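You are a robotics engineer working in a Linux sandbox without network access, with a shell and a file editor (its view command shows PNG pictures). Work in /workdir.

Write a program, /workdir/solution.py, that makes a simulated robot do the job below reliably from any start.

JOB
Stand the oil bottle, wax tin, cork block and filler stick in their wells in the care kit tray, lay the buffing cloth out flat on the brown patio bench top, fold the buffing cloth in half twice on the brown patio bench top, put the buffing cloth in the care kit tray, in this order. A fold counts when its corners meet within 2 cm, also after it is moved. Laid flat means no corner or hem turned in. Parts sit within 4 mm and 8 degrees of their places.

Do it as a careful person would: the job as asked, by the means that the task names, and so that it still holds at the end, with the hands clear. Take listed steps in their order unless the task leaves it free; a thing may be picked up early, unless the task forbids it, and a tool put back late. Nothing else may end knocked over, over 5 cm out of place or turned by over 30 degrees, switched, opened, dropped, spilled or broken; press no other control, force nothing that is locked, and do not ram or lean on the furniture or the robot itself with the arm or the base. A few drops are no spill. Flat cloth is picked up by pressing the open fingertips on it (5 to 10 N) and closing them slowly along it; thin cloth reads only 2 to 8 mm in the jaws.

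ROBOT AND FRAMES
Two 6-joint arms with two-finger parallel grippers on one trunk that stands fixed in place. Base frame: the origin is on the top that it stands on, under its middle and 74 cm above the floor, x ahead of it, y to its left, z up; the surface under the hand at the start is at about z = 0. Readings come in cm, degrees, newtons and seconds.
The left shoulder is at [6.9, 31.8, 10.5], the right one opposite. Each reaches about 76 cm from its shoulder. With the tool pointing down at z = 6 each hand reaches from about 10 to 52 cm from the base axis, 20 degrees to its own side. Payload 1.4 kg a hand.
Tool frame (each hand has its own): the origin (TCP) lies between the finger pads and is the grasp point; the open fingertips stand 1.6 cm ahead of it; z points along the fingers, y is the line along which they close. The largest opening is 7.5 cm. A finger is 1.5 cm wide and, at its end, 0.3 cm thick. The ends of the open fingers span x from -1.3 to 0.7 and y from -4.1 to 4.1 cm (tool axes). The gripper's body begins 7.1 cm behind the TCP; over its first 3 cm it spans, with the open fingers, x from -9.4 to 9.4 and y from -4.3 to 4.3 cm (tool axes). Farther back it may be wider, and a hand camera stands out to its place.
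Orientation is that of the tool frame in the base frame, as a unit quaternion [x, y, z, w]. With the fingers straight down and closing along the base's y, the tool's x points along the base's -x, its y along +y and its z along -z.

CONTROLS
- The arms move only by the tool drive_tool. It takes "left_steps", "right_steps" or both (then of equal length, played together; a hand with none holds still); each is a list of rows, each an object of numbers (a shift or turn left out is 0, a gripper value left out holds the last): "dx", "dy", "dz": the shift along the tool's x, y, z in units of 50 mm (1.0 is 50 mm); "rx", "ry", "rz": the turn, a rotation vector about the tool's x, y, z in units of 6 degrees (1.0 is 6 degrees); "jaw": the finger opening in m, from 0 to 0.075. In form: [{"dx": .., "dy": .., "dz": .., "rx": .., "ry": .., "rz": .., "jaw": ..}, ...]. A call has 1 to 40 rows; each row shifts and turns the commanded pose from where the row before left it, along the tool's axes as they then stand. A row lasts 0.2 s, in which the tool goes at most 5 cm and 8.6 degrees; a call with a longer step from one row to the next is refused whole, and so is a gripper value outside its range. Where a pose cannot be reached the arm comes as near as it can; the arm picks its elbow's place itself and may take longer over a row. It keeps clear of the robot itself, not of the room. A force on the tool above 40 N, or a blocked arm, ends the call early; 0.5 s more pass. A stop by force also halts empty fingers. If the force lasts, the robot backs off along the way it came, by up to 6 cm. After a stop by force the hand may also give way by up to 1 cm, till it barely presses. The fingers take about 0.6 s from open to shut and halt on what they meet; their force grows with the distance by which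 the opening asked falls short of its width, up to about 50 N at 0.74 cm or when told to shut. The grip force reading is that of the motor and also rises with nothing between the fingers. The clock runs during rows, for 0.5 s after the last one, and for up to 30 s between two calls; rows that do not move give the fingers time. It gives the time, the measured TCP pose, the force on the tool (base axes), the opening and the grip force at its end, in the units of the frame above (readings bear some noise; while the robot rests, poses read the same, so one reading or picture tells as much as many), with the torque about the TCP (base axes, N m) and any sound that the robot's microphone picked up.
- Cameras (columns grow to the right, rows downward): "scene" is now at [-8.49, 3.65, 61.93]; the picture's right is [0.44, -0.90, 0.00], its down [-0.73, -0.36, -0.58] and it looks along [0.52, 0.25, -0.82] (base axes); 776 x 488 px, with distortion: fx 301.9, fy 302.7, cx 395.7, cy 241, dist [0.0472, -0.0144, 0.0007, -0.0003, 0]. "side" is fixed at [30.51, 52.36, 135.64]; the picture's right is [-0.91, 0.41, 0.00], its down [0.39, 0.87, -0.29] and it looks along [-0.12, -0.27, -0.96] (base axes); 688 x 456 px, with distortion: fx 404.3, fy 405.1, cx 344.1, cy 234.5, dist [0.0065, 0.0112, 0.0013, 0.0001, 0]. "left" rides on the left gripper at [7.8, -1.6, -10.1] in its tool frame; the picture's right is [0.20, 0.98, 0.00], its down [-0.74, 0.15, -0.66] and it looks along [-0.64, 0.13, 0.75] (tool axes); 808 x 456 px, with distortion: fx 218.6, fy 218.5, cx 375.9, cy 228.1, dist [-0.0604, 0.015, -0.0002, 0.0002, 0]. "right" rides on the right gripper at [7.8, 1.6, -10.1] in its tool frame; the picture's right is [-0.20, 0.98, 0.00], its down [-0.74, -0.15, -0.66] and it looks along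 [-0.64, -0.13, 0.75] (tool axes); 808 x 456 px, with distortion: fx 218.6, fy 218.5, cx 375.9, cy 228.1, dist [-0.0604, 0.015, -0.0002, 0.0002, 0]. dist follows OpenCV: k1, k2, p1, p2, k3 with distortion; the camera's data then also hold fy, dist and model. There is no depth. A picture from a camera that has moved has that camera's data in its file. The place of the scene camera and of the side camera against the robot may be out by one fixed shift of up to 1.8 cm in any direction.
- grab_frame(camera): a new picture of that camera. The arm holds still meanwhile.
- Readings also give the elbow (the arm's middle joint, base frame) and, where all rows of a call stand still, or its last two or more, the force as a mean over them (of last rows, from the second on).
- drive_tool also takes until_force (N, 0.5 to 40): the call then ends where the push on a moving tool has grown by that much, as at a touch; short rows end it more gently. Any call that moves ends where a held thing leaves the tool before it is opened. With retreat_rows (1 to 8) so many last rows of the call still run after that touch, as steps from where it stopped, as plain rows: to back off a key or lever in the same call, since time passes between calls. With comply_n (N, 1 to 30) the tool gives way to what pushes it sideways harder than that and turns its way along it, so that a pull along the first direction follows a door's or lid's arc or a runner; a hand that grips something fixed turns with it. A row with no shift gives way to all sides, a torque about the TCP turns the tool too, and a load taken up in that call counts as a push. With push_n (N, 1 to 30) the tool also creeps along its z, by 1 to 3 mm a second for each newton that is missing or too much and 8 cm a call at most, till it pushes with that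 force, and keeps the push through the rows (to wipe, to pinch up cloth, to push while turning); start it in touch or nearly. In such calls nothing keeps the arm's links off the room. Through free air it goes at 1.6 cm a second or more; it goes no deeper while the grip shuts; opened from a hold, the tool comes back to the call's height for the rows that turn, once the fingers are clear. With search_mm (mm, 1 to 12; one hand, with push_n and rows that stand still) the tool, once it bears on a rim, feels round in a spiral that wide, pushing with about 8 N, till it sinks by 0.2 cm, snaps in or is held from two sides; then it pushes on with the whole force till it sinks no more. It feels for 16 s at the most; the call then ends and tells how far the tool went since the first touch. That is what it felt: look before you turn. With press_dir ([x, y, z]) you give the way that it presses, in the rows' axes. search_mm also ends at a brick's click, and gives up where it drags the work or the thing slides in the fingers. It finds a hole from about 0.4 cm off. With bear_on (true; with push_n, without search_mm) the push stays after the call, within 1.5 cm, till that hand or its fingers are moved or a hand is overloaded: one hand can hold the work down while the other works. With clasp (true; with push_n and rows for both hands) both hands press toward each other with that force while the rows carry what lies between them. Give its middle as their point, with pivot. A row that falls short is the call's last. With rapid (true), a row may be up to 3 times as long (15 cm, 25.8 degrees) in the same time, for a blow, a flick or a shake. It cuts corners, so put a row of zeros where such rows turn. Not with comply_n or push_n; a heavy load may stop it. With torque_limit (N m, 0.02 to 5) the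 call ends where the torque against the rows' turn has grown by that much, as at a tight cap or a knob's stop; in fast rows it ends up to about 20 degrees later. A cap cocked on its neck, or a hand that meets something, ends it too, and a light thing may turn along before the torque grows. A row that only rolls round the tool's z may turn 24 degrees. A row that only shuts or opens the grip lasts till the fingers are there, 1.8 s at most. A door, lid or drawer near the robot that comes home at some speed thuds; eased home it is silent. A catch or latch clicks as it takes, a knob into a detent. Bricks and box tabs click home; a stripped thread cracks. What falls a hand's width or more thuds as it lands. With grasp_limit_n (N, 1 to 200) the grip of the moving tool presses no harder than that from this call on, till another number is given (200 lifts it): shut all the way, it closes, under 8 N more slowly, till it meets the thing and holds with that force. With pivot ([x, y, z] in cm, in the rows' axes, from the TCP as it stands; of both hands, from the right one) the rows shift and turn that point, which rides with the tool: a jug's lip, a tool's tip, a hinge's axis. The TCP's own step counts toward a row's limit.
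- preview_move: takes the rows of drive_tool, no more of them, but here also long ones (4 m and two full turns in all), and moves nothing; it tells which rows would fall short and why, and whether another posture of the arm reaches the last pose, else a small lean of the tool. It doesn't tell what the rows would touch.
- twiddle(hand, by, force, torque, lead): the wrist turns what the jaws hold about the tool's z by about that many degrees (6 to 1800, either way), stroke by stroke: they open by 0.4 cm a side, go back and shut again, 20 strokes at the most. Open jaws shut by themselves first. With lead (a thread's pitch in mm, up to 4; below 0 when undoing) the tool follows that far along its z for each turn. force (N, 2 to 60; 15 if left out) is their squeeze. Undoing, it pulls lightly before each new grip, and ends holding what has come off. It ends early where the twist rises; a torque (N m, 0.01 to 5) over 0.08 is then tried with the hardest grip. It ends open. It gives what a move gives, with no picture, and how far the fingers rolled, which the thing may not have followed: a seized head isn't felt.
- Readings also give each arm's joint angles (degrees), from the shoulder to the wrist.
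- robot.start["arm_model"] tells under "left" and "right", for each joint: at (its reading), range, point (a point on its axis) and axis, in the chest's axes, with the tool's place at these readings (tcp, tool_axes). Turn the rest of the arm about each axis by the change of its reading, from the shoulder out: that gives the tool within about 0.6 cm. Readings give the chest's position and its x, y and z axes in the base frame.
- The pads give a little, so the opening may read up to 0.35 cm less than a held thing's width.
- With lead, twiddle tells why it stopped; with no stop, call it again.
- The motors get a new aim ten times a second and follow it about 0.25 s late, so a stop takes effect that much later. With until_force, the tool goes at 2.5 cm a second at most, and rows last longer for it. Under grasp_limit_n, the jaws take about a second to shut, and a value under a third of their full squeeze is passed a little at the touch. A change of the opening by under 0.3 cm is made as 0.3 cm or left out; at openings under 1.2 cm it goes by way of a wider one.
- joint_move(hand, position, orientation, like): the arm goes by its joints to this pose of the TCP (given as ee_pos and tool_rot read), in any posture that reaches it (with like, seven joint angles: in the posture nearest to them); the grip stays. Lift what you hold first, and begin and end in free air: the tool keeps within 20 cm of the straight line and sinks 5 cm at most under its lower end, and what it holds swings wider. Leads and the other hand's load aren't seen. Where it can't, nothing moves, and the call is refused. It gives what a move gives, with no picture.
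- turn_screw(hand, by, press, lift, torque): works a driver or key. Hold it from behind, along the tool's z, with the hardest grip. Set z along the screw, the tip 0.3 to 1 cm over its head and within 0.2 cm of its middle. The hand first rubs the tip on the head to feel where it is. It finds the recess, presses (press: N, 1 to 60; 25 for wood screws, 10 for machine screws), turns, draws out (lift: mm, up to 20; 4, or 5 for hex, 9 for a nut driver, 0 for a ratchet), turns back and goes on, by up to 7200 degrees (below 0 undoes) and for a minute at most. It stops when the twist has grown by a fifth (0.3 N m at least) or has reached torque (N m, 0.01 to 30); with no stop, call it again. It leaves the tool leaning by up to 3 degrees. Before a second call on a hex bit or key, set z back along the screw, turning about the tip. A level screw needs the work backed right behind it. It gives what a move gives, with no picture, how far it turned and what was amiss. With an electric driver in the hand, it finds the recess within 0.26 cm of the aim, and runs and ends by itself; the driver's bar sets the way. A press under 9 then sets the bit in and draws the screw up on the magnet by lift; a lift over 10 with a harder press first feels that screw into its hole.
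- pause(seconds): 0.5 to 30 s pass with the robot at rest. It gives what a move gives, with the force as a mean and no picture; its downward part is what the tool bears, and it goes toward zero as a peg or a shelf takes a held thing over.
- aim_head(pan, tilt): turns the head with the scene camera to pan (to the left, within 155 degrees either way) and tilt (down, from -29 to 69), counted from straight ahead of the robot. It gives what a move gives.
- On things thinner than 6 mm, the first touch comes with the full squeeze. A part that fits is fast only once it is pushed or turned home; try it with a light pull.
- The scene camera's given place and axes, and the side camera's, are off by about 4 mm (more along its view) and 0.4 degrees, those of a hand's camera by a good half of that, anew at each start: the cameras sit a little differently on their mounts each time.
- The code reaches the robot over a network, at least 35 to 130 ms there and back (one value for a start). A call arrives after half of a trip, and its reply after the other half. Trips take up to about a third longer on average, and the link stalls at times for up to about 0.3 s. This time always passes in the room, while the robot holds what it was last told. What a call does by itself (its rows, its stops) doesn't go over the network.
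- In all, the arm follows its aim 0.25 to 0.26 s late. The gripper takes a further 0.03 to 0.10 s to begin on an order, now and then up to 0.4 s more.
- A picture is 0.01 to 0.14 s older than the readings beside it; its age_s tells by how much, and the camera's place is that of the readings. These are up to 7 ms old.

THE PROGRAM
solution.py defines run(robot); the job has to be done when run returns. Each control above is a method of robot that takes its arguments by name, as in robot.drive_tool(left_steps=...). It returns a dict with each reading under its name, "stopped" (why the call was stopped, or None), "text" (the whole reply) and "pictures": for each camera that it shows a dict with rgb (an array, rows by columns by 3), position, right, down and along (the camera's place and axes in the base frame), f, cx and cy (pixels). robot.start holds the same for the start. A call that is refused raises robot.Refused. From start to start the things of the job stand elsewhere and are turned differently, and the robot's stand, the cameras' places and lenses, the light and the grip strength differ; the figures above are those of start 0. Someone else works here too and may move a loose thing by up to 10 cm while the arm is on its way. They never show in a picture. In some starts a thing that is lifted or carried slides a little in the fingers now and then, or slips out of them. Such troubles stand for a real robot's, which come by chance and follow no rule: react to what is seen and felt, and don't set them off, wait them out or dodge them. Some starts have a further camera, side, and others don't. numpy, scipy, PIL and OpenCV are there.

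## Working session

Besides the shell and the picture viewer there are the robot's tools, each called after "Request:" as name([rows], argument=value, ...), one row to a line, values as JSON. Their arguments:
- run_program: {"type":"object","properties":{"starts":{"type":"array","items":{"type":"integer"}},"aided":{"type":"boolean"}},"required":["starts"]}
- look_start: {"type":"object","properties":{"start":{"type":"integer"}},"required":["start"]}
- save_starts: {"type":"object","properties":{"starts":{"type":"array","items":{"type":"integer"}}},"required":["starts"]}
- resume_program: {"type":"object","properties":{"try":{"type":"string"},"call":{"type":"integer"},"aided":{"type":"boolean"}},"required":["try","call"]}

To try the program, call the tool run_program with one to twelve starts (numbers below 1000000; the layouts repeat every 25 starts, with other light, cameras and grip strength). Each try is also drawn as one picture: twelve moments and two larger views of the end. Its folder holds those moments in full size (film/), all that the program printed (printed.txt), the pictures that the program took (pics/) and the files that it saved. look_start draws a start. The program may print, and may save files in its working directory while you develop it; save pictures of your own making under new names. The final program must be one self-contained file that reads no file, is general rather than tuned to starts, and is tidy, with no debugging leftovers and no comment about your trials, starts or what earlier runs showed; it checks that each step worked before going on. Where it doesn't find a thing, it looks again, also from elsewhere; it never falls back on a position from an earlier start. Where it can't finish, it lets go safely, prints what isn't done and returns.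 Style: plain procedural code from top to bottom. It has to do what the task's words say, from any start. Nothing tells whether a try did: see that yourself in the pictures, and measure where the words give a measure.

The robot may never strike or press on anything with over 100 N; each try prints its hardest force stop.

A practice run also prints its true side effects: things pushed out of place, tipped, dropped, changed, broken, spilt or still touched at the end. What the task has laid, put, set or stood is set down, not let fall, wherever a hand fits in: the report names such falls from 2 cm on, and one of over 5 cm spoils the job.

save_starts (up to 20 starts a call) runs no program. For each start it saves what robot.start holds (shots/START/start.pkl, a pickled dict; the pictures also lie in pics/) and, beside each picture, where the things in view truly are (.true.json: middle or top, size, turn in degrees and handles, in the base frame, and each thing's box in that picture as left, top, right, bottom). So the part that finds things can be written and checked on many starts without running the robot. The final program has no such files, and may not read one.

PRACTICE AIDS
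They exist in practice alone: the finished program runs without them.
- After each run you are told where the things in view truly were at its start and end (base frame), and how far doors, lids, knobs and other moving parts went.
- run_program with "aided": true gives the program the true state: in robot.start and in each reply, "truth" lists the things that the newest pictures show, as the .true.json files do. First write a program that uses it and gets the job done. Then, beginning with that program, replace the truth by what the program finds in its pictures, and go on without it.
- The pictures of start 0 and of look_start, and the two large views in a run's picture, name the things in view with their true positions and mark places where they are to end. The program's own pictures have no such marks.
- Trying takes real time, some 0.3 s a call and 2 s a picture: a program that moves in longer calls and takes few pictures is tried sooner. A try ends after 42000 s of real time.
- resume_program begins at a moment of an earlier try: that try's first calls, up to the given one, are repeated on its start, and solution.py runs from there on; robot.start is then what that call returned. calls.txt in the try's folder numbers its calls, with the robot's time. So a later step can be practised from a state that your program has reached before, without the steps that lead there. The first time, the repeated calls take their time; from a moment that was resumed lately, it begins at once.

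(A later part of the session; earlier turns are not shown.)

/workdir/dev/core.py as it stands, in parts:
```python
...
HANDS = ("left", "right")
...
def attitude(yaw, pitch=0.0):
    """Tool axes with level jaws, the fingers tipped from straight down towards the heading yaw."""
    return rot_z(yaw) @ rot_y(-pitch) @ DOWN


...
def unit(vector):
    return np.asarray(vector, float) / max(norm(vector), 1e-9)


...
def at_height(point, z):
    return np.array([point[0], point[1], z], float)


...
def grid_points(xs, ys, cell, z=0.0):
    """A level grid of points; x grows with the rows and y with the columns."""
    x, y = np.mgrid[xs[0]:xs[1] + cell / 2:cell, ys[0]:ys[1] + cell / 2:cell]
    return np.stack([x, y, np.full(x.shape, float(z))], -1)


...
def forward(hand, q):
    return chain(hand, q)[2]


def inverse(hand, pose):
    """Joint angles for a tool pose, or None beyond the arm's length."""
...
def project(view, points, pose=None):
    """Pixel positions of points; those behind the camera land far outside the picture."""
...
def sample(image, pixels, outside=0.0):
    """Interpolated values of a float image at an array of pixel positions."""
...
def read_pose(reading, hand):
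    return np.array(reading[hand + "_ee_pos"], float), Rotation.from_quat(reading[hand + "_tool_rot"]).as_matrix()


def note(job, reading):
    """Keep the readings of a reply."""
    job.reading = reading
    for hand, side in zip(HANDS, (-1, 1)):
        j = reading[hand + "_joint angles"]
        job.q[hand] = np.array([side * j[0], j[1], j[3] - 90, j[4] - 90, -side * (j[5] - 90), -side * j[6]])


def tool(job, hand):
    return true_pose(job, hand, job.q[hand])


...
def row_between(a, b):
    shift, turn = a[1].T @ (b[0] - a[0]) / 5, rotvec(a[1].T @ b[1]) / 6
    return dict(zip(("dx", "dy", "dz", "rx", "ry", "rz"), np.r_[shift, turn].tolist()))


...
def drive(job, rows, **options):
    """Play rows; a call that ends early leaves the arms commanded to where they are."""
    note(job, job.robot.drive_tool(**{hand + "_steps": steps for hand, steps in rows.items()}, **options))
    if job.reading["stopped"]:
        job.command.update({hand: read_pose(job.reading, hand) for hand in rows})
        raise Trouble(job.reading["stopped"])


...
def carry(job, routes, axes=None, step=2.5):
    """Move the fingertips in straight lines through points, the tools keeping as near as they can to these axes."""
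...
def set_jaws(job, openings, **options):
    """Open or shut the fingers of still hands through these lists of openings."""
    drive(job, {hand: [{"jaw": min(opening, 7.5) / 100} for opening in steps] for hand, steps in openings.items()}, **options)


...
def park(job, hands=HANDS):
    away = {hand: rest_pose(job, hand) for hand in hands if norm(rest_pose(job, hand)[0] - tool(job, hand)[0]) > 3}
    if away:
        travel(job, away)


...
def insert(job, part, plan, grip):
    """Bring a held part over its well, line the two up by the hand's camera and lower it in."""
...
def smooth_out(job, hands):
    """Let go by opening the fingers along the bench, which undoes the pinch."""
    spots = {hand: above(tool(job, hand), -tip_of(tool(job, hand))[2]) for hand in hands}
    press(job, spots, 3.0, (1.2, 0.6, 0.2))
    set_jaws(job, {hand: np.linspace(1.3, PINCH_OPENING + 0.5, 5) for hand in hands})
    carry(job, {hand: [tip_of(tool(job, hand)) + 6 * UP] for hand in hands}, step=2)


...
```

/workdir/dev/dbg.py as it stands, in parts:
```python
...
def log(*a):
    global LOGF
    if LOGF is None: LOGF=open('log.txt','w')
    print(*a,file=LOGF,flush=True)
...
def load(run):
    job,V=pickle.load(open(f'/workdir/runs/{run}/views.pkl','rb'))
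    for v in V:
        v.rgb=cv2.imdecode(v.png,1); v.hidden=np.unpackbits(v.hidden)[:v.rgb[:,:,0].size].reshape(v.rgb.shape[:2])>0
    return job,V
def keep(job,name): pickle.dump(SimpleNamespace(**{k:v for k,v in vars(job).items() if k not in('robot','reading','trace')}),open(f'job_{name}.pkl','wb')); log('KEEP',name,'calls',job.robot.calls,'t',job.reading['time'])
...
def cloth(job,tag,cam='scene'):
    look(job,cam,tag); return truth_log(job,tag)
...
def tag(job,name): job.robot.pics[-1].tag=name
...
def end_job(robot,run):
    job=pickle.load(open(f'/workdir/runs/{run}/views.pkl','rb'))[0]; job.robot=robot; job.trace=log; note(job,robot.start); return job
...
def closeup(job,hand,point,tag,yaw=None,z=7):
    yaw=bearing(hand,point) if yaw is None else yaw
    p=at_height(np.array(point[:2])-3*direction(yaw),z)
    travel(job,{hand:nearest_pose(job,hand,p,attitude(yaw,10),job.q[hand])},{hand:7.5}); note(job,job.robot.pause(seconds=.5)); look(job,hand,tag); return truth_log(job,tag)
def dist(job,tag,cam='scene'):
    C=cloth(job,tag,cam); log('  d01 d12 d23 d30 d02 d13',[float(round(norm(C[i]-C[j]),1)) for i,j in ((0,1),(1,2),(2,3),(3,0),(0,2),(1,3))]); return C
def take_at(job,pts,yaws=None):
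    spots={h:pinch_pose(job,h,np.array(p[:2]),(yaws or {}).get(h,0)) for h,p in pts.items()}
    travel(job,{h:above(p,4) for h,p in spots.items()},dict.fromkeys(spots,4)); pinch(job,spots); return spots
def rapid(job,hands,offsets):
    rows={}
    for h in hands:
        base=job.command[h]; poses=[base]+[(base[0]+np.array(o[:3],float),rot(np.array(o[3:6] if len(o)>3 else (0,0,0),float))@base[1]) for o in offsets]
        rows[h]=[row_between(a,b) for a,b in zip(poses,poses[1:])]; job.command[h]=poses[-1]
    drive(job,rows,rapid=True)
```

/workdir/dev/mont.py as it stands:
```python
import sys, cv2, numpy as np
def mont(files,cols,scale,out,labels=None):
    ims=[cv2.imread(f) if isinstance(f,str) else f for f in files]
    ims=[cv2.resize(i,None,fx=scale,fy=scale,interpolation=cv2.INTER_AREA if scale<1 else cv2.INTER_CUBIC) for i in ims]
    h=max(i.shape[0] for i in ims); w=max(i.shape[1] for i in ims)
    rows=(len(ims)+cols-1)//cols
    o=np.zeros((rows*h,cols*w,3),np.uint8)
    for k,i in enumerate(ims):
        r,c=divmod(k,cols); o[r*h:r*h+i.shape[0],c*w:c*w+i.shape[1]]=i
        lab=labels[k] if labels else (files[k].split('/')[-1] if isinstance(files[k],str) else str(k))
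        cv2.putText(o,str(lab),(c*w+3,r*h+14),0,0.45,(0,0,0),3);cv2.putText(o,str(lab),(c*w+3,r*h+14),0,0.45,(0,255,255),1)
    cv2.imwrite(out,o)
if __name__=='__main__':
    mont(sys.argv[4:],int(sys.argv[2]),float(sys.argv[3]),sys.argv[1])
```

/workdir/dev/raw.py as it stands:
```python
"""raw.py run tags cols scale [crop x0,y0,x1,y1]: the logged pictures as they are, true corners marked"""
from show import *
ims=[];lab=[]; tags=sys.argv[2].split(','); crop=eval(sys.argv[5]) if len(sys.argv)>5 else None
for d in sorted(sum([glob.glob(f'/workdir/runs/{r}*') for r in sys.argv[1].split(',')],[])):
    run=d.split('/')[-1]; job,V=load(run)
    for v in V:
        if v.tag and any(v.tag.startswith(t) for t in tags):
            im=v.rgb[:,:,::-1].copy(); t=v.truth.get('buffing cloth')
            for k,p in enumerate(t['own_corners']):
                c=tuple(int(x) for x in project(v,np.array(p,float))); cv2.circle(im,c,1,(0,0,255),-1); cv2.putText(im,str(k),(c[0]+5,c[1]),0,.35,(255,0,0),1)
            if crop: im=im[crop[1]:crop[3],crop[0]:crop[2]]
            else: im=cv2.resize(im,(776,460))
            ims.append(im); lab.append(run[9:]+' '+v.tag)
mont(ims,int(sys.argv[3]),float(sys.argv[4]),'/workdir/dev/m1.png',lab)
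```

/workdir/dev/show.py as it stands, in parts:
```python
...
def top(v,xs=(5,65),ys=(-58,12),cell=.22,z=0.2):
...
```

View /workdir/dev/m1.png

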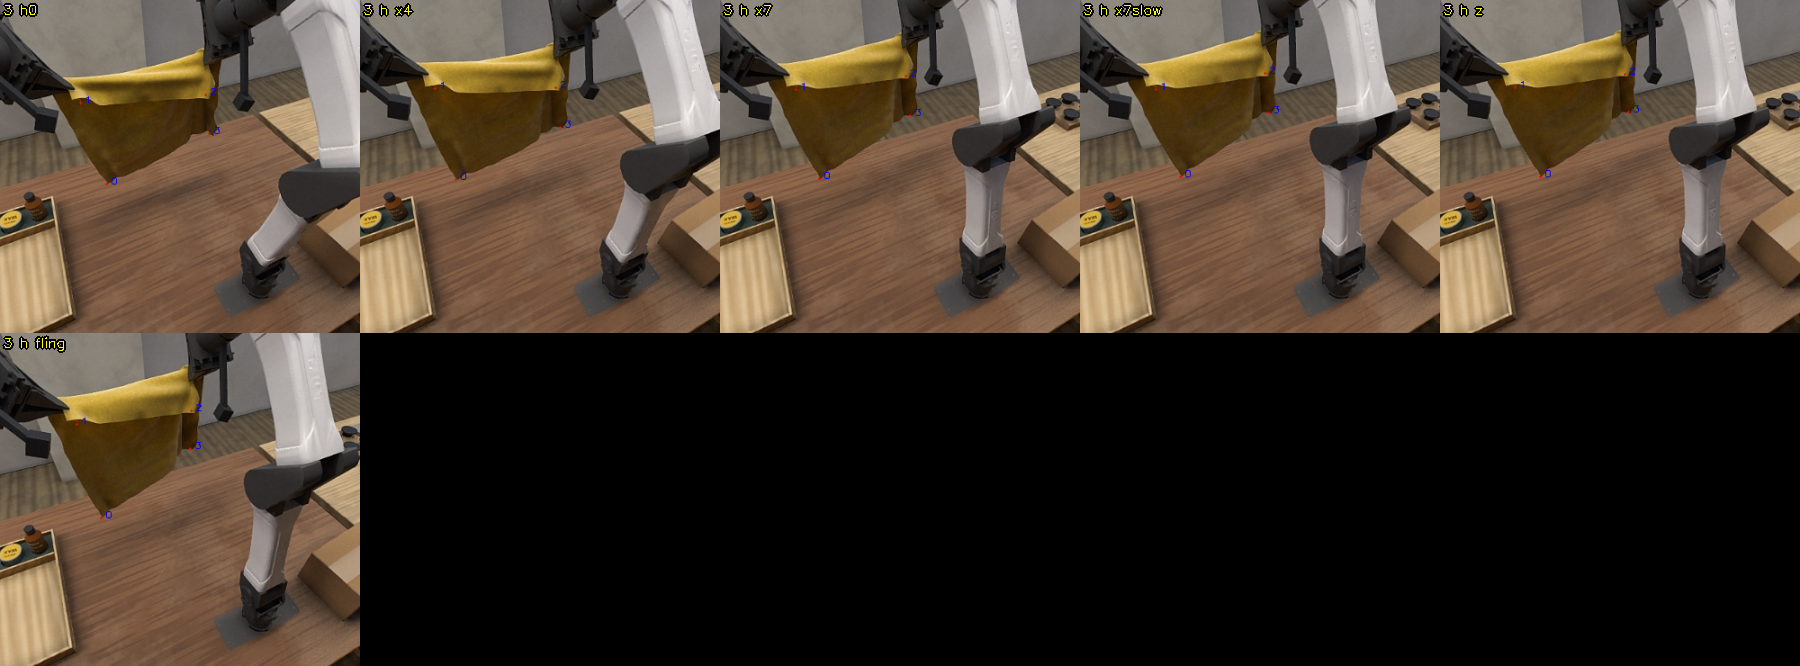

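```bash
cd /workdir; ls runs/037_start3 runs/037_start3/film; tail -27 runs/037_start3/calls.txt | head -22; cd dev; python3 raw.py 037 h0 1 2.6 180,100,480,300
```

```text
runs/037_start3:
calls.txt
film
film.png
log.txt
pics
printed.txt
solution.py
views.pkl

runs/037_start3/film:
00_586s.png
01_586s.png
02_586s.png
03_586s.png
04_607s.png
05_611s.png
06_615s.png
07_618s.png
08_622s.png
09_622s.png
10_627s.png
11_634s.png
276 585.7 s grab_frame
277 585.9 s grab_frame
278 591.8 s drive_tool
279 594.0 s drive_tool
280 600.9 s drive_tool
281 605.8 s drive_tool
282 607.0 s aim_head
283 607.2 s grab_frame
284 608.2 s drive_tool
285 610.8 s pause
286 611.0 s grab_frame
287 611.8 s drive_tool
288 614.5 s pause
289 614.6 s grab_frame
290 615.4 s drive_tool
291 618.1 s pause
292 618.3 s grab_frame
293 619.1 s drive_tool
294 621.8 s pause
295 622.0 s grab_frame
296 623.9 s drive_tool
297 626.6 s pause
```

View /workdir/runs/037_start3/film.png

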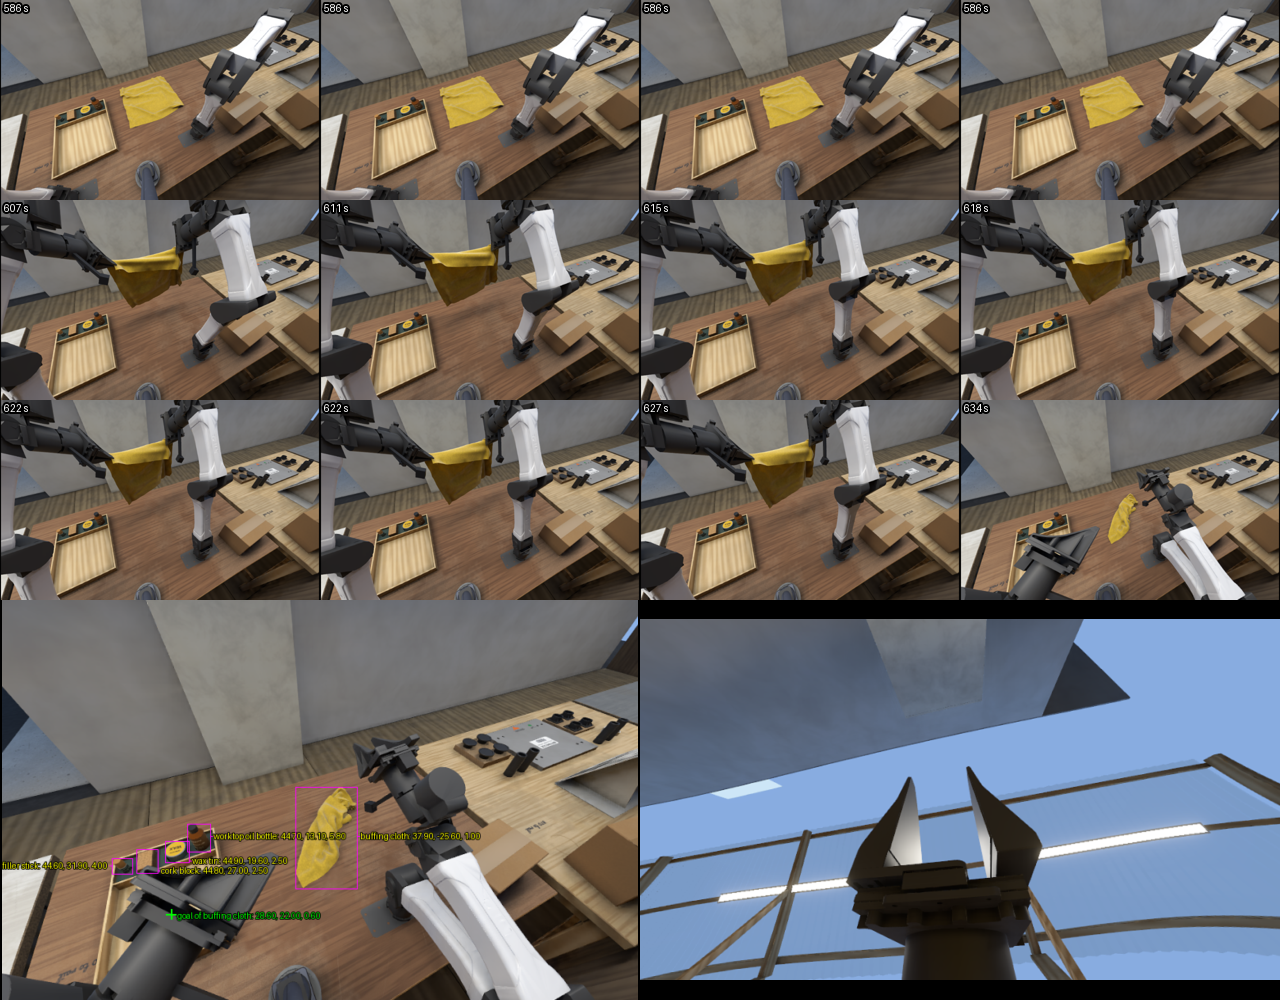

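View /workdir/dev/m1.png

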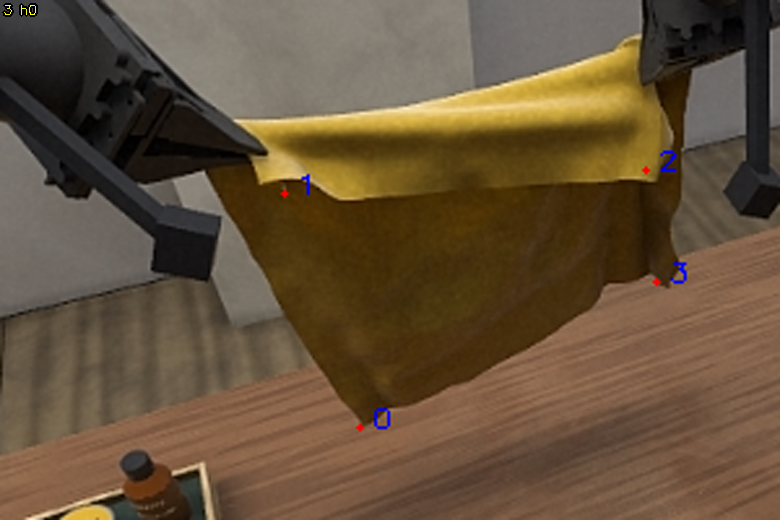

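```bash
cd /workdir
cat > solution.py <<'E'
import sys; sys.path.insert(0,'/workdir/dev')
from dbg import *
@guarded
def run(robot,box):
    job=end_job(robot,'033_start3'); box.append(job)
    C=cloth(job,'a0')
    take_at(job,{'left':C[1,:2]+(3.7,-2),'right':C[0,:2]+(-3.7,-2)},{'left':60,'right':90})
    ax={'left':attitude(-30),'right':attitude(0)}
    carry(job,{'left':[(28,-1,8),(32,-2,22),(36,-3,38)],'right':[(52,-3,8),(46,-22,22),(36,-28,38)]},ax)
    note(job,robot.aim_head(pan=-25.,tilt=45.))
    dist(job,'h0')
    for name,offs in (('x3',[(3,0,0),(-3,0,0)]*4+[(0,0,0)]),('x6',[(-3,0,0),(6,0,0)]*4+[(0,0,0)]),('rot',[(0,0,0,0,12,0),(0,0,0,0,-12,0)]*4+[(0,0,0)])):
        t=job.reading['time']; base=dict(job.command); rapid(job,HANDS,offs); log(name,'took',job.reading['time']-t,len(offs),job.reading['text'][:330])
        if job.reading['time']-t<len(offs)*.2: job.command={h:read_pose(job.reading,h) for h in HANDS}
        note(job,robot.pause(seconds=2)); dist(job,'h '+name)
E
```

```text
(no output)
```

Request:
resume_program(try="033_start3", call=276, aided=true)

```text
start 3: the program ran to its end; ended at 622 s after 16 calls; force stops 0; side effects: ck cloth is still touched; picture: runs/038_start3/film.png
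truly, at the start (base frame, cm): worktop oil bottle middle [55.5, 34.7, 5.2], turned 19.0 degrees; wax tin middle [54.6, 17.0, 1.9], turned 84.0 degrees; cork block middle [43.9, -9.1, 1.9], turned 10.0 degrees; filler stick middle [51.9, 7.6, 3.4], turned 30.0 degrees; buffing cloth middle [12.0, 70.8, 2.0], its own corners [[25.5, 74.9, 0.3], [13.2, 75.7, 0.1], [1.7, 78.3, 0.1], [7.1, 63.5, 0.3]], 24% lying open; brown patio bench top top [27.0, -10.0, 0.0], turned -90.0 degrees; care kit tray top [28.6, 22.0, 0.6], turned -90.0 degrees; care kit tray middle [32.5, 22.0, 1.8], turned 90.0 degrees; care kit carton middle [4.5, -56.0, 5.5], turned 96.0 degrees
truly, at the end (base frame, cm): worktop oil bottle middle [44.7, 13.1, 5.8], turned -28.0 degrees; wax tin middle [44.9, 19.6, 2.5], turned 83.0 degrees; cork block middle [44.8, 27.0, 2.5], turned 90.0 degrees; filler stick middle [44.6, 31.9, 4.0], turned 31.0 degrees; buffing cloth middle [39.3, -17.3, 25.2], its own corners [[48.0, -28.4, 37.0], [38.7, -5.6, 38.9], [37.1, -3.2, 6.9], [43.4, -30.2, 11.4]], 15% lying open; brown patio bench top top [27.0, -10.0, 0.0], turned -90.0 degrees; care kit tray top [28.6, 22.0, 0.6], turned -90.0 degrees
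```

```bash
cd /workdir; cat runs/038_start3/log.txt | cut -c1-420; cd dev; python3 raw.py 038 h 4 1.3 200,100,500,350
```

```text
CLOTH a0  [[56.1, -1.1, 0.1], [24.7, 1.0, 0.1], [26.2, -33.0, 0.1], [54.4, -32.2, 0.1]] 0.88 t 585.7 calls 1
  pinch left [28.4 -1. ] yaw 60 tilt 0 off [0.2 0.3 0.2] w 0.96
  pinch right [52.4 -3.1] yaw 90 tilt 32 off [ 0.2 -0.5 -0.1] w 0.48
CLOTH h0  [[39.9, -29.0, 36.3], [37.3, -5.5, 36.5], [34.3, -4.0, 4.7], [34.2, -31.2, 10.6]] 0.17 t 609.8 calls 7
  d01 d12 d23 d30 d02 d13 [23.6, 32.0, 27.8, 26.4, 40.7, 36.6]
x3 took 1.1000000000000227 9 time: 610.9
left_ee_pos: [36.99, -2.86, 41.42]
left_tool_rot: [0.242, 0.819, -0.275, 0.442]
left_force: [-2.1, 0.9, -3.1]
left_wrist_torque: [-0.03, -0.1, 0.05]
left_width: 0.3
left_gripper_force: 8.8
left_joint angles: [44.0, 24.3, 0.0, 20.4, 72.7, 86.1, 13.4]
left_elbow: [15.31, 21.09, 34.6]
left hand out of reach, approached 
CLOTH h x3  [[42.1, -28.8, 36.2], [38.3, -5.3, 38.6], [35.9, -1.9, 6.8], [37.2, -30.4, 10.6]] 0.15 t 613.6 calls 10
  d01 d12 d23 d30 d02 d13 [23.9, 32.1, 28.8, 26.1, 40.3, 37.6]
x6 took 1.5 9 time: 615.1
left_ee_pos: [37.17, -2.93, 41.55]
left_tool_rot: [0.241, 0.817, -0.28, 0.443]
left_force: [-1.6, -1.0, -1.4]
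left_wrist_torque: [0.02, 0.01, 0.05]
left_width: 0.3
left_gripper_force: 9.6
left_joint angles: [43.6, 24.4, 0.0, 20.4, 72.1, 85.5, 13.5]
left_elbow: [15.31, 21.09, 34.6]
left hand out of reach, approached a
CLOTH h x6  [[48.3, -28.2, 36.8], [38.5, -5.5, 38.9], [35.5, -2.9, 7.0], [42.8, -30.7, 11.1]] 0.16 t 617.8 calls 13
  d01 d12 d23 d30 d02 d13 [24.8, 32.1, 29.0, 26.4, 41.1, 37.8]
rot took 1.1000000000000227 9 time: 618.9
left_ee_pos: [37.39, -3.06, 41.4]
left_tool_rot: [0.241, 0.818, -0.279, 0.443]
left_force: [-2.5, 0.8, -3.8]
left_wrist_torque: [-0.03, -0.07, 0.0]
left_width: 0.3
left_gripper_force: 9.3
left_joint angles: [43.6, 25.5, 0.0, 18.8, 72.7, 85.5, 13.5]
left_elbow: [15.71, 20.8, 34.31]
left hand out of reach, approached a
CLOTH h rot  [[48.0, -28.4, 37.0], [38.7, -5.6, 38.9], [37.0, -3.2, 6.9], [43.5, -30.2, 11.4]] 0.15 t 621.5 calls 16
  d01 d12 d23 d30 d02 d13 [24.7, 32.1, 28.1, 26.1, 40.8, 37.2]
```

View /workdir/dev/m1.png

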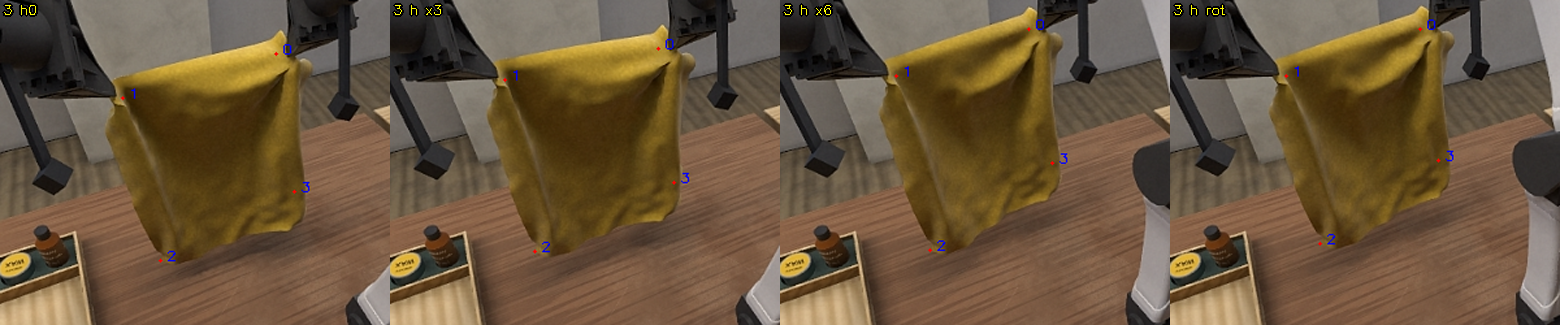

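```bash
cd /workdir; cat >> dev/dbg.py <<'E'
def jshake(job,hands,dqs):
    rows={}
    for h in hands:
        q=inverse(h,job.command[h]); poses=[job.command[h]]+[forward(h,q+np.array(d,float)) for d in dqs]
        rows[h]=[row_between(a,b) for a,b in zip(poses,poses[1:])]; job.command[h]=poses[-1]
    t=job.reading['time']; drive(job,rows,rapid=True); log('  shake took',round(job.reading['time']-t,1),len(dqs),[l for l in job.reading['text'].split('\n') if 'reach' in l or 'stop' in l])
E
cat > solution.py <<'E'
import sys; sys.path.insert(0,'/workdir/dev')
from dbg import *
@guarded
def run(robot,box):
    job=end_job(robot,'033_start3'); box.append(job)
    C=cloth(job,'a0')
    take_at(job,{'left':C[1,:2]+(2,-3.7)})
    carry(job,{'left':[(28,-4,20),(28,3,54)]},{'left':attitude(-50,40)})
    note(job,robot.aim_head(pan=0.,tilt=50.)); log(job.q['left'])
    dist(job,'h0'); Z=[0]*6
    P=lambda a:[a,0,0,0,0,0]; W=lambda a:[0,0,0,a,0,0]; R=lambda a:[0,0,0,0,0,a]
    for name,dq in (('pan9',[P(9),P(-9)]*6+[Z]),('pan slow',[P(16),P(16),Z,P(-16),P(-16),Z]*3),('wrist',[W(11),W(-11)]*6+[Z]),('wrist slow',[W(20),W(20),Z,W(-20),W(-20),Z]*3)):
        jshake(job,['left'],dq); note(job,robot.pause(seconds=3)); dist(job,'h '+name)
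E
```

```text
(no output)
```

Request:
resume_program(try="033_start3", call=276, aided=true)

```text
start 3: the program ran to its end; ended at 640 s after 19 calls; force stops 0; side effects: ck cloth is still touched; picture: runs/039_start3/film.png
truly, at the start (base frame, cm): worktop oil bottle middle [55.5, 34.7, 5.2], turned 19.0 degrees; wax tin middle [54.6, 17.0, 1.9], turned 84.0 degrees; cork block middle [43.9, -9.1, 1.9], turned 10.0 degrees; filler stick middle [51.9, 7.6, 3.4], turned 30.0 degrees; buffing cloth middle [12.0, 70.8, 2.0], its own corners [[25.5, 74.9, 0.3], [13.2, 75.7, 0.1], [1.7, 78.3, 0.1], [7.1, 63.5, 0.3]], 24% lying open; brown patio bench top top [27.0, -10.0, 0.0], turned -90.0 degrees; care kit tray top [28.6, 22.0, 0.6], turned -90.0 degrees; care kit tray middle [32.5, 22.0, 1.8], turned 90.0 degrees; care kit carton middle [4.5, -56.0, 5.5], turned 96.0 degrees
truly, at the end (base frame, cm): worktop oil bottle middle [44.7, 13.1, 5.8], turned -28.0 degrees; wax tin middle [44.9, 19.6, 2.5], turned 83.0 degrees; cork block middle [44.8, 27.0, 2.5], turned 90.0 degrees; filler stick middle [44.6, 31.9, 4.0], turned 31.0 degrees; buffing cloth middle [27.8, 1.5, 37.7], its own corners [[33.1, 4.8, 30.4], [28.7, 2.2, 54.8], [27.9, 1.8, 27.8], [31.6, -1.7, 17.3]], 13% lying open; brown patio bench top top [27.0, -10.0, 0.0], turned -90.0 degrees; care kit tray top [28.6, 22.0, 0.6], turned -90.0 degrees; care kit carton middle [4.5, -56.0, 5.5], turned 96.0 degrees; unit leg carton middle [-10.5, -90.0, 8.0], turned 82.0 degrees
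```

```bash
cd /workdir; cat runs/039_start3/log.txt | cut -c1-220; cd dev; python3 raw.py 039 h 5 1.3 280,0,520,300
```

```text
CLOTH a0  [[56.1, -1.1, 0.1], [24.7, 1.0, 0.1], [26.2, -33.0, 0.1], [54.4, -32.2, 0.1]] 0.88 t 585.7 calls 1
  pinch left [26.7 -2.7] yaw 0 tilt 0 off [0.2 0.  0.3] w 0.39
[-52.8   2.6 -63.  -27.4   3.6  -6.7]
CLOTH h0  [[29.0, 3.5, 28.9], [28.9, 3.1, 53.0], [32.4, 6.9, 27.3], [26.2, -3.7, 16.2]] 0.14 t 608.8 calls 7
  d01 d12 d23 d30 d02 d13 [24.1, 26.2, 16.6, 14.9, 5.1, 37.5]
  shake took 3.6 13 []
CLOTH h pan9  [[24.8, 6.7, 30.2], [28.7, 2.9, 54.1], [33.1, 4.6, 27.6], [25.3, -3.0, 17.1]] 0.13 t 616.0 calls 10
  d01 d12 d23 d30 d02 d13 [24.5, 26.9, 15.1, 16.3, 8.9, 37.6]
  shake took 4.7 18 []
CLOTH h pan slow  [[31.9, 5.6, 29.4], [28.6, 2.0, 53.9], [27.4, 1.5, 26.8], [30.7, -0.1, 16.2]] 0.12 t 624.3 calls 13
  d01 d12 d23 d30 d02 d13 [25.0, 27.1, 11.2, 14.4, 6.6, 37.8]
  shake took 3.4 13 []
CLOTH h wrist  [[32.3, 5.3, 29.9], [28.7, 1.9, 54.4], [28.1, 1.4, 27.3], [31.3, -1.5, 16.8]] 0.13 t 631.3 calls 16
  d01 d12 d23 d30 d02 d13 [25.0, 27.1, 11.4, 14.8, 6.3, 37.8]
  shake took 4.6 18 []
CLOTH h wrist slow  [[33.2, 4.7, 30.5], [28.7, 2.2, 54.8], [27.8, 1.7, 27.8], [31.5, -1.7, 17.3]] 0.13 t 639.6 calls 19
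  d01 d12 d23 d30 d02 d13 [24.8, 27.0, 11.6, 14.8, 6.7, 37.8]
```

View /workdir/dev/m1.png

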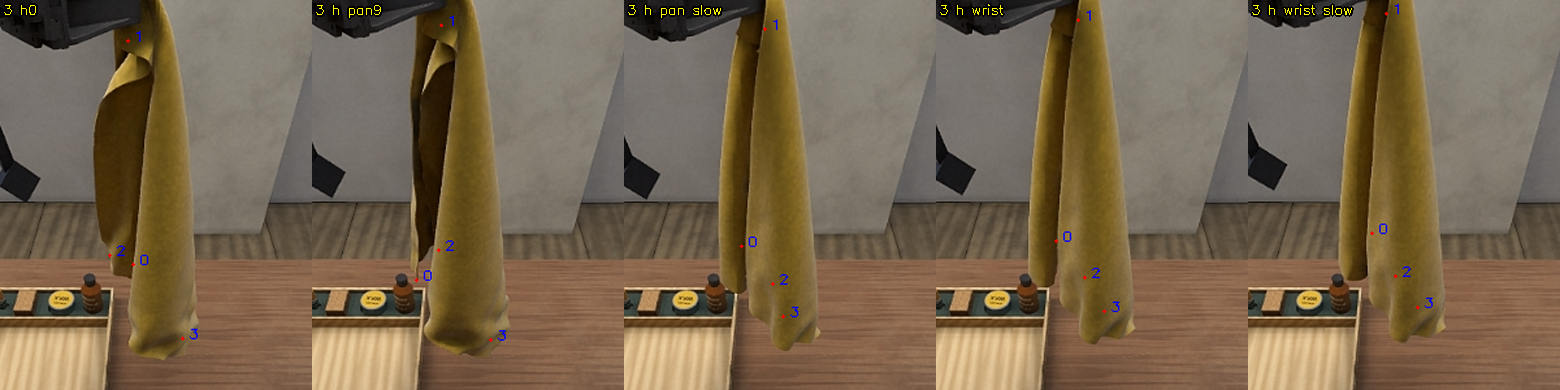

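```bash
cd /workdir; cat > solution.py <<'E'
import sys; sys.path.insert(0,'/workdir/dev')
from dbg import *
@guarded
def run(robot,box):
    job=end_job(robot,'033_start3'); box.append(job)
    C=cloth(job,'a0')
    take_at(job,{'left':C[1,:2]+(3.7,-2),'right':C[0,:2]+(-3.7,-2)},{'left':60,'right':90})
    ax={'left':attitude(-30),'right':attitude(0)}
    carry(job,{'left':[(28,-1,8),(32,-2,22),(40,-3,34),(54,-3,35)],'right':[(52,-3,8),(46,-22,22),(40,-28,34),(54,-28,35)]},ax)
    way=((52, 32), (43, 26), (32, 16), (23, 7), (19, 2))
    carry(job,{h:[(x,y,z) for x,z in way] for h,y in zip(HANDS,(-3,-28))},ax,2)
    smooth_out(job,HANDS); park(job); C=dist(job,'a1')
    keep(job,'flip')
    closeup(job,'right',C[3],'c3',z=3); closeup(job,'right',C[3],'c3 side',yaw=70,z=3); closeup(job,'right',C[0],'c0',z=3); park(job)
    closeup(job,'left',C[2],'c2',z=3); closeup(job,'left',C[1],'c1',z=3); 
E
```

```text
(no output)
```

Request:
resume_program(try="033_start3", call=276, aided=true)

```text
start 3: the program ran to its end; ended at 639 s after 18 calls; force stops 0; side effects: none; picture: runs/040_start3/film.png
truly, at the start (base frame, cm): worktop oil bottle middle [55.5, 34.7, 5.2], turned 19.0 degrees; wax tin middle [54.6, 17.0, 1.9], turned 84.0 degrees; cork block middle [43.9, -9.1, 1.9], turned 10.0 degrees; filler stick middle [51.9, 7.6, 3.4], turned 30.0 degrees; buffing cloth middle [12.0, 70.8, 2.0], its own corners [[25.5, 74.9, 0.3], [13.2, 75.7, 0.1], [1.7, 78.3, 0.1], [7.1, 63.5, 0.3]], 24% lying open; brown patio bench top top [27.0, -10.0, 0.0], turned -90.0 degrees; care kit tray top [28.6, 22.0, 0.6], turned -90.0 degrees; care kit tray middle [32.5, 22.0, 1.8], turned 90.0 degrees; care kit carton middle [4.5, -56.0, 5.5],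 turned 96.0 degrees
truly, at the end (base frame, cm): worktop oil bottle middle [44.7, 13.1, 5.8], turned -28.0 degrees; wax tin middle [44.9, 19.6, 2.5], turned 83.0 degrees; cork block middle [44.8, 27.0, 2.5], turned 90.0 degrees; filler stick middle [44.6, 31.9, 4.0], turned 31.0 degrees; buffing cloth middle [29.2, -16.1, 0.5], its own corners [[22.6, -30.9, 0.6], [21.4, 0.9, 0.8], [47.4, -0.7, 0.1], [39.3, -32.9, 1.2]], 73% lying open; brown patio bench top top [27.0, -10.0, 0.0], turned -90.0 degrees; care kit tray top [28.6, 22.0, 0.6], turned -90.0 degrees; care kit carton middle [4.5, -56.0, 5.5], turned 96.0 degrees; care kit tray middle [32.5, 22.0, 1.8], turned 90.0 degrees
```

```bash
cd /workdir; cat runs/040_start3/log.txt | cut -c1-220; cd dev; python3 raw.py 040 a1,c 3 1.8 240,70,540,290
```

```text
CLOTH a0  [[56.1, -1.1, 0.1], [24.7, 1.0, 0.1], [26.2, -33.0, 0.1], [54.4, -32.2, 0.1]] 0.88 t 585.7 calls 1
  pinch left [28.4 -1. ] yaw 60 tilt 0 off [0.1 0.4 0.2] w 0.42
  pinch right [52.4 -3.1] yaw 90 tilt 32 off [ 0.2 -0.4 -0.1] w 0.27
CLOTH a1  [[22.6, -30.9, 0.6], [21.4, 0.9, 0.8], [47.4, -0.7, 0.1], [39.3, -32.9, 1.2]] 0.73 t 625.9 calls 11
  d01 d12 d23 d30 d02 d13 [31.8, 26.1, 33.2, 16.8, 39.1, 38.2]
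KEEP flip calls 11 t 625.9
CLOTH c3  [[22.6, -30.9, 0.6], [21.4, 0.9, 0.8], [47.4, -0.7, 0.1], [39.3, -32.9, 1.2]] 0.73 t 630.6 calls 14
CLOTH c3 side  [[22.6, -30.9, 0.6], [21.4, 0.9, 0.8], [47.4, -0.7, 0.1], [39.3, -32.9, 1.2]] 0.73 t 635.8 calls 17
FAILED k (most recent call last):
  File "/workdir/dev/dbg.py", line 85, in run
    try: f(Spy(robot),box)
         ~^^^^^^^^^^^^^^^^
  File "solution.py", line 14, in run
    closeup(job,'right',C[3],'c3',z=3); closeup(job,'right',C[3],'c3 side',yaw=70,z=3); closeup(job,'right',C[0],'c0',z=3); park(job)
                                                                                        ~~~~~~~^^^^^^^^^^^^^^^^^^^^^^^^^^^
  File "/workdir/dev/dbg.py", line 96, in closeup
    travel(job,{hand:nearest_pose(job,hand,p,attitude(yaw,10),job.q[hand])},{hand:7.5}); note(job,job.robot.pause(seconds=.5)); look(job,hand,tag); return truth_log(job,tag)
    ~~~~~~^^^^^^^^^^^^^^^^^^^^^^^^^^^^^^^^^^^^^^^^^^^^^^^^^^^^^^^^^^^^^^^^^^^^^^^^^^^^^
  File "/workdir/dev/core.py", line 715, in travel
    raise Trouble(f"the {hand} hand didn't get to its place")
core.Trouble: the right hand didn't get to its place
```

View /workdir/dev/m1.png

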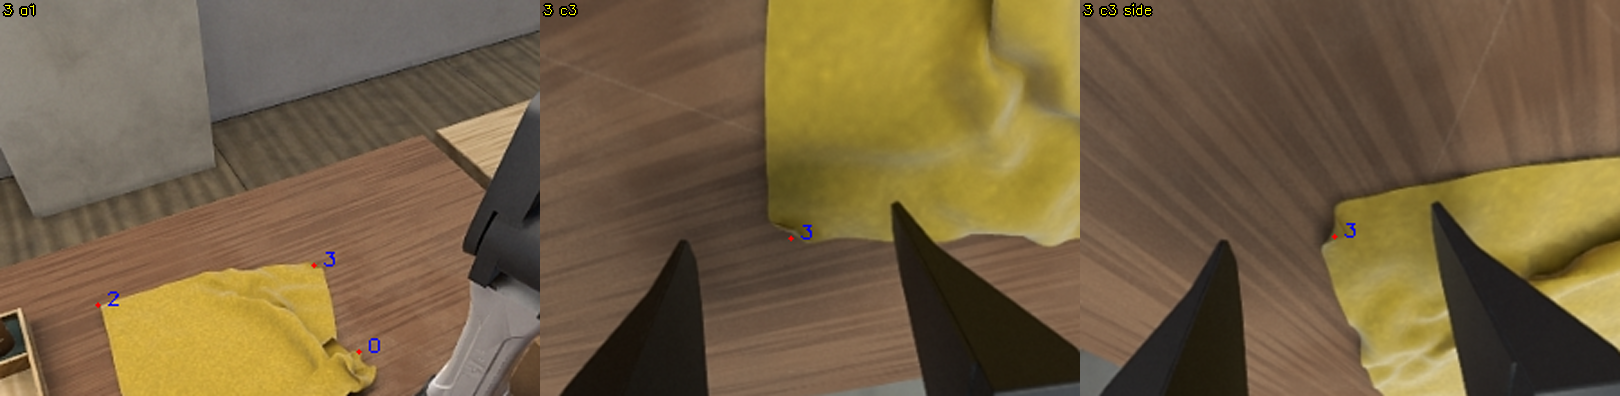

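```bash
cd /workdir/dev; cat > t31.py <<'E'
from show import *
ims=[];lab=[]
job,V=load('040_start3')
for v in V:
    if v.tag=='a1': ims.append(top(v,(12,56),(-40,4),.08)); lab.append(v.tag)
    if v.tag[:1]=='c':
        G=grid_points((24,52),(-42,-14),.05,.3)[::-1,::-1]; im=sample(v.rgb.astype(np.float32),project(v,G))[:,:,::-1]; im=np.clip((im-60)*1.6,0,255).astype(np.uint8); ims.append(cv2.resize(im,(551,551))); lab.append(v.tag)
mont(ims,3,1,'m1.png',lab)
E
python3 t31.py
```

```text
(no output)
```

View /workdir/dev/m1.png

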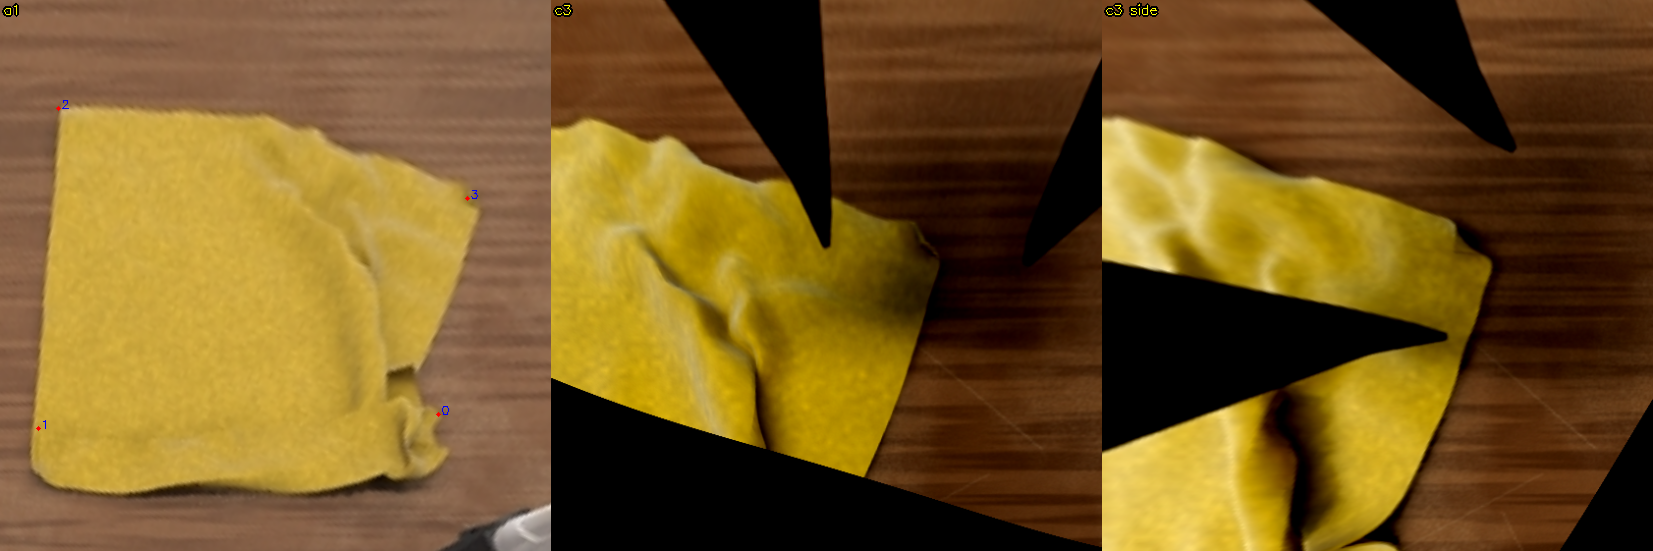

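```bash
cd /workdir
cat > solution.py <<'E'
import sys; sys.path.insert(0,'/workdir/dev')
from dbg import *
def scrub(job,hand,corner,out,yaw,name,inset=5.5,lift=4.5):
    p=corner[:2]-inset*out
    spots=take_at(job,{hand:p},{hand:yaw}); R=spots[hand][1]
    for k in range(2):
        carry(job,{hand:[at_height(p,2),at_height(p+2*out,lift),at_height(p+4*out,lift)]},{hand:R},1.5); dist(job,f'{name} up{k}',hand)
        carry(job,{hand:[at_height(p+2*out,lift/2),at_height(p-1*out,1),at_height(p-2*out,.7)]},{hand:R},1.2); dist(job,f'{name} dn{k}',hand)
    carry(job,{hand:[at_height(p,.7)]},{hand:R},1.2)
    set_jaws(job,{hand:[3]}); carry(job,{hand:[at_height(p,7)]}); return dist(job,f'{name} end',hand)
@guarded
def run(robot,box):
    job=end_job(robot,'033_start3'); box.append(job)
    C=cloth(job,'a0'); mid=C.mean(0)[:2]
    C=scrub(job,'right',C[3]+(1,-1,0),unit((1,-1)),0,'c3')
    C=scrub(job,'right',C[2]+(-1,-1,0),unit((-1,-1)),0,'c2')
    park(job); dist(job,'a1')
E
```

```text
(no output)
```

Request:
resume_program(try="033_start3", call=276, aided=true)

```text
start 3: the program ran to its end; ended at 636 s after 33 calls; force stops 0; side effects: none; picture: runs/041_start3/film.png
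truly, at the start (base frame, cm): worktop oil bottle middle [55.5, 34.7, 5.2], turned 19.0 degrees; wax tin middle [54.6, 17.0, 1.9], turned 84.0 degrees; cork block middle [43.9, -9.1, 1.9], turned 10.0 degrees; filler stick middle [51.9, 7.6, 3.4], turned 30.0 degrees; buffing cloth middle [12.0, 70.8, 2.0], its own corners [[25.5, 74.9, 0.3], [13.2, 75.7, 0.1], [1.7, 78.3, 0.1], [7.1, 63.5, 0.3]], 24% lying open; brown patio bench top top [27.0, -10.0, 0.0], turned -90.0 degrees; care kit tray top [28.6, 22.0, 0.6], turned -90.0 degrees; care kit tray middle [32.5, 22.0, 1.8], turned 90.0 degrees; care kit carton middle [4.5, -56.0, 5.5], turned 96.0 degrees
truly, at the end (base frame, cm): worktop oil bottle middle [44.7, 13.1, 5.8], turned -28.0 degrees; wax tin middle [44.9, 19.6, 2.5], turned 83.0 degrees; cork block middle [44.8, 27.0, 2.5], turned 90.0 degrees; filler stick middle [44.6, 31.9, 4.0], turned 31.0 degrees; buffing cloth middle [39.1, -23.5, 0.5], its own corners [[56.6, -7.1, 0.1], [22.1, -7.6, 0.1], [23.4, -31.5, 0.3], [53.3, -38.3, 0.1]], 83% lying open; brown patio bench top top [27.0, -10.0, 0.0], turned -90.0 degrees; care kit tray top [28.6, 22.0, 0.6], turned -90.0 degrees; care kit carton middle [4.5, -56.0, 5.5], turned 96.0 degrees; care kit tray middle [32.5, 22.0, 1.8], turned 90.0 degrees; unit leg carton middle [-10.5, -90.0, 8.0], turned 82.0 degrees
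```

```bash
cd /workdir; grep -v d01 runs/041_start3/log.txt | cut -c1-150; cd dev; python3 raw.py 041 c,a1 5 1.3 250,100,510,320
```

```text
CLOTH a0  [[56.1, -1.1, 0.1], [24.7, 1.0, 0.1], [26.2, -33.0, 0.1], [54.4, -32.2, 0.1]] 0.88 t 585.7 calls 1
  pinch right [ 51.5 -29.3] yaw 0 tilt 8 off [-0.1 -0.3 -0.3] w 0.18
CLOTH c3 up0  [[61.0, -4.1, 0.1], [26.0, -1.4, 0.1], [25.5, -34.5, 0.1], [57.6, -31.7, 3.8]] 0.89 t 597.8 calls 6
CLOTH c3 dn0  [[61.0, -4.2, 0.1], [26.0, -1.4, 0.1], [25.4, -34.3, 0.1], [53.9, -30.3, 0.1]] 0.86 t 600.4 calls 8
CLOTH c3 up1  [[61.0, -4.2, 0.1], [26.1, -1.4, 0.1], [25.4, -34.4, 0.1], [57.6, -31.9, 3.6]] 0.9 t 602.9 calls 10
CLOTH c3 dn1  [[61.1, -4.3, 0.1], [26.1, -1.4, 0.1], [25.4, -34.3, 0.1], [54.1, -31.0, 0.1]] 0.87 t 605.5 calls 12
CLOTH c3 end  [[61.1, -4.3, 0.1], [26.1, -1.4, 0.1], [25.4, -34.3, 0.1], [55.2, -30.8, 0.1]] 0.89 t 609.8 calls 16
  pinch right [ 28.3 -31.4] yaw 0 tilt 0 off [-0.1 -0.1 -0.3] w 0.21
CLOTH c2 up0  [[56.7, -7.0, 0.1], [22.4, -7.4, 0.1], [21.2, -36.0, 5.2], [53.6, -37.9, 0.1]] 0.85 t 620.3 calls 21
CLOTH c2 dn0  [[56.7, -7.1, 0.1], [22.3, -7.5, 0.1], [24.9, -30.6, 1.8], [53.5, -38.0, 0.1]] 0.81 t 622.9 calls 23
CLOTH c2 up1  [[56.6, -7.1, 0.1], [22.3, -7.5, 0.1], [21.2, -35.7, 4.8], [53.4, -38.1, 0.1]] 0.84 t 625.3 calls 25
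CLOTH c2 dn1  [[56.6, -7.1, 0.1], [22.1, -7.6, 0.1], [24.9, -30.6, 1.8], [53.3, -38.3, 0.1]] 0.81 t 627.9 calls 27
CLOTH c2 end  [[56.6, -7.1, 0.1], [22.1, -7.6, 0.1], [23.4, -31.5, 0.3], [53.3, -38.3, 0.1]] 0.83 t 632.6 calls 31
CLOTH a1  [[56.6, -7.1, 0.1], [22.1, -7.6, 0.1], [23.4, -31.5, 0.3], [53.3, -38.3, 0.1]] 0.83 t 636.2 calls 33
```

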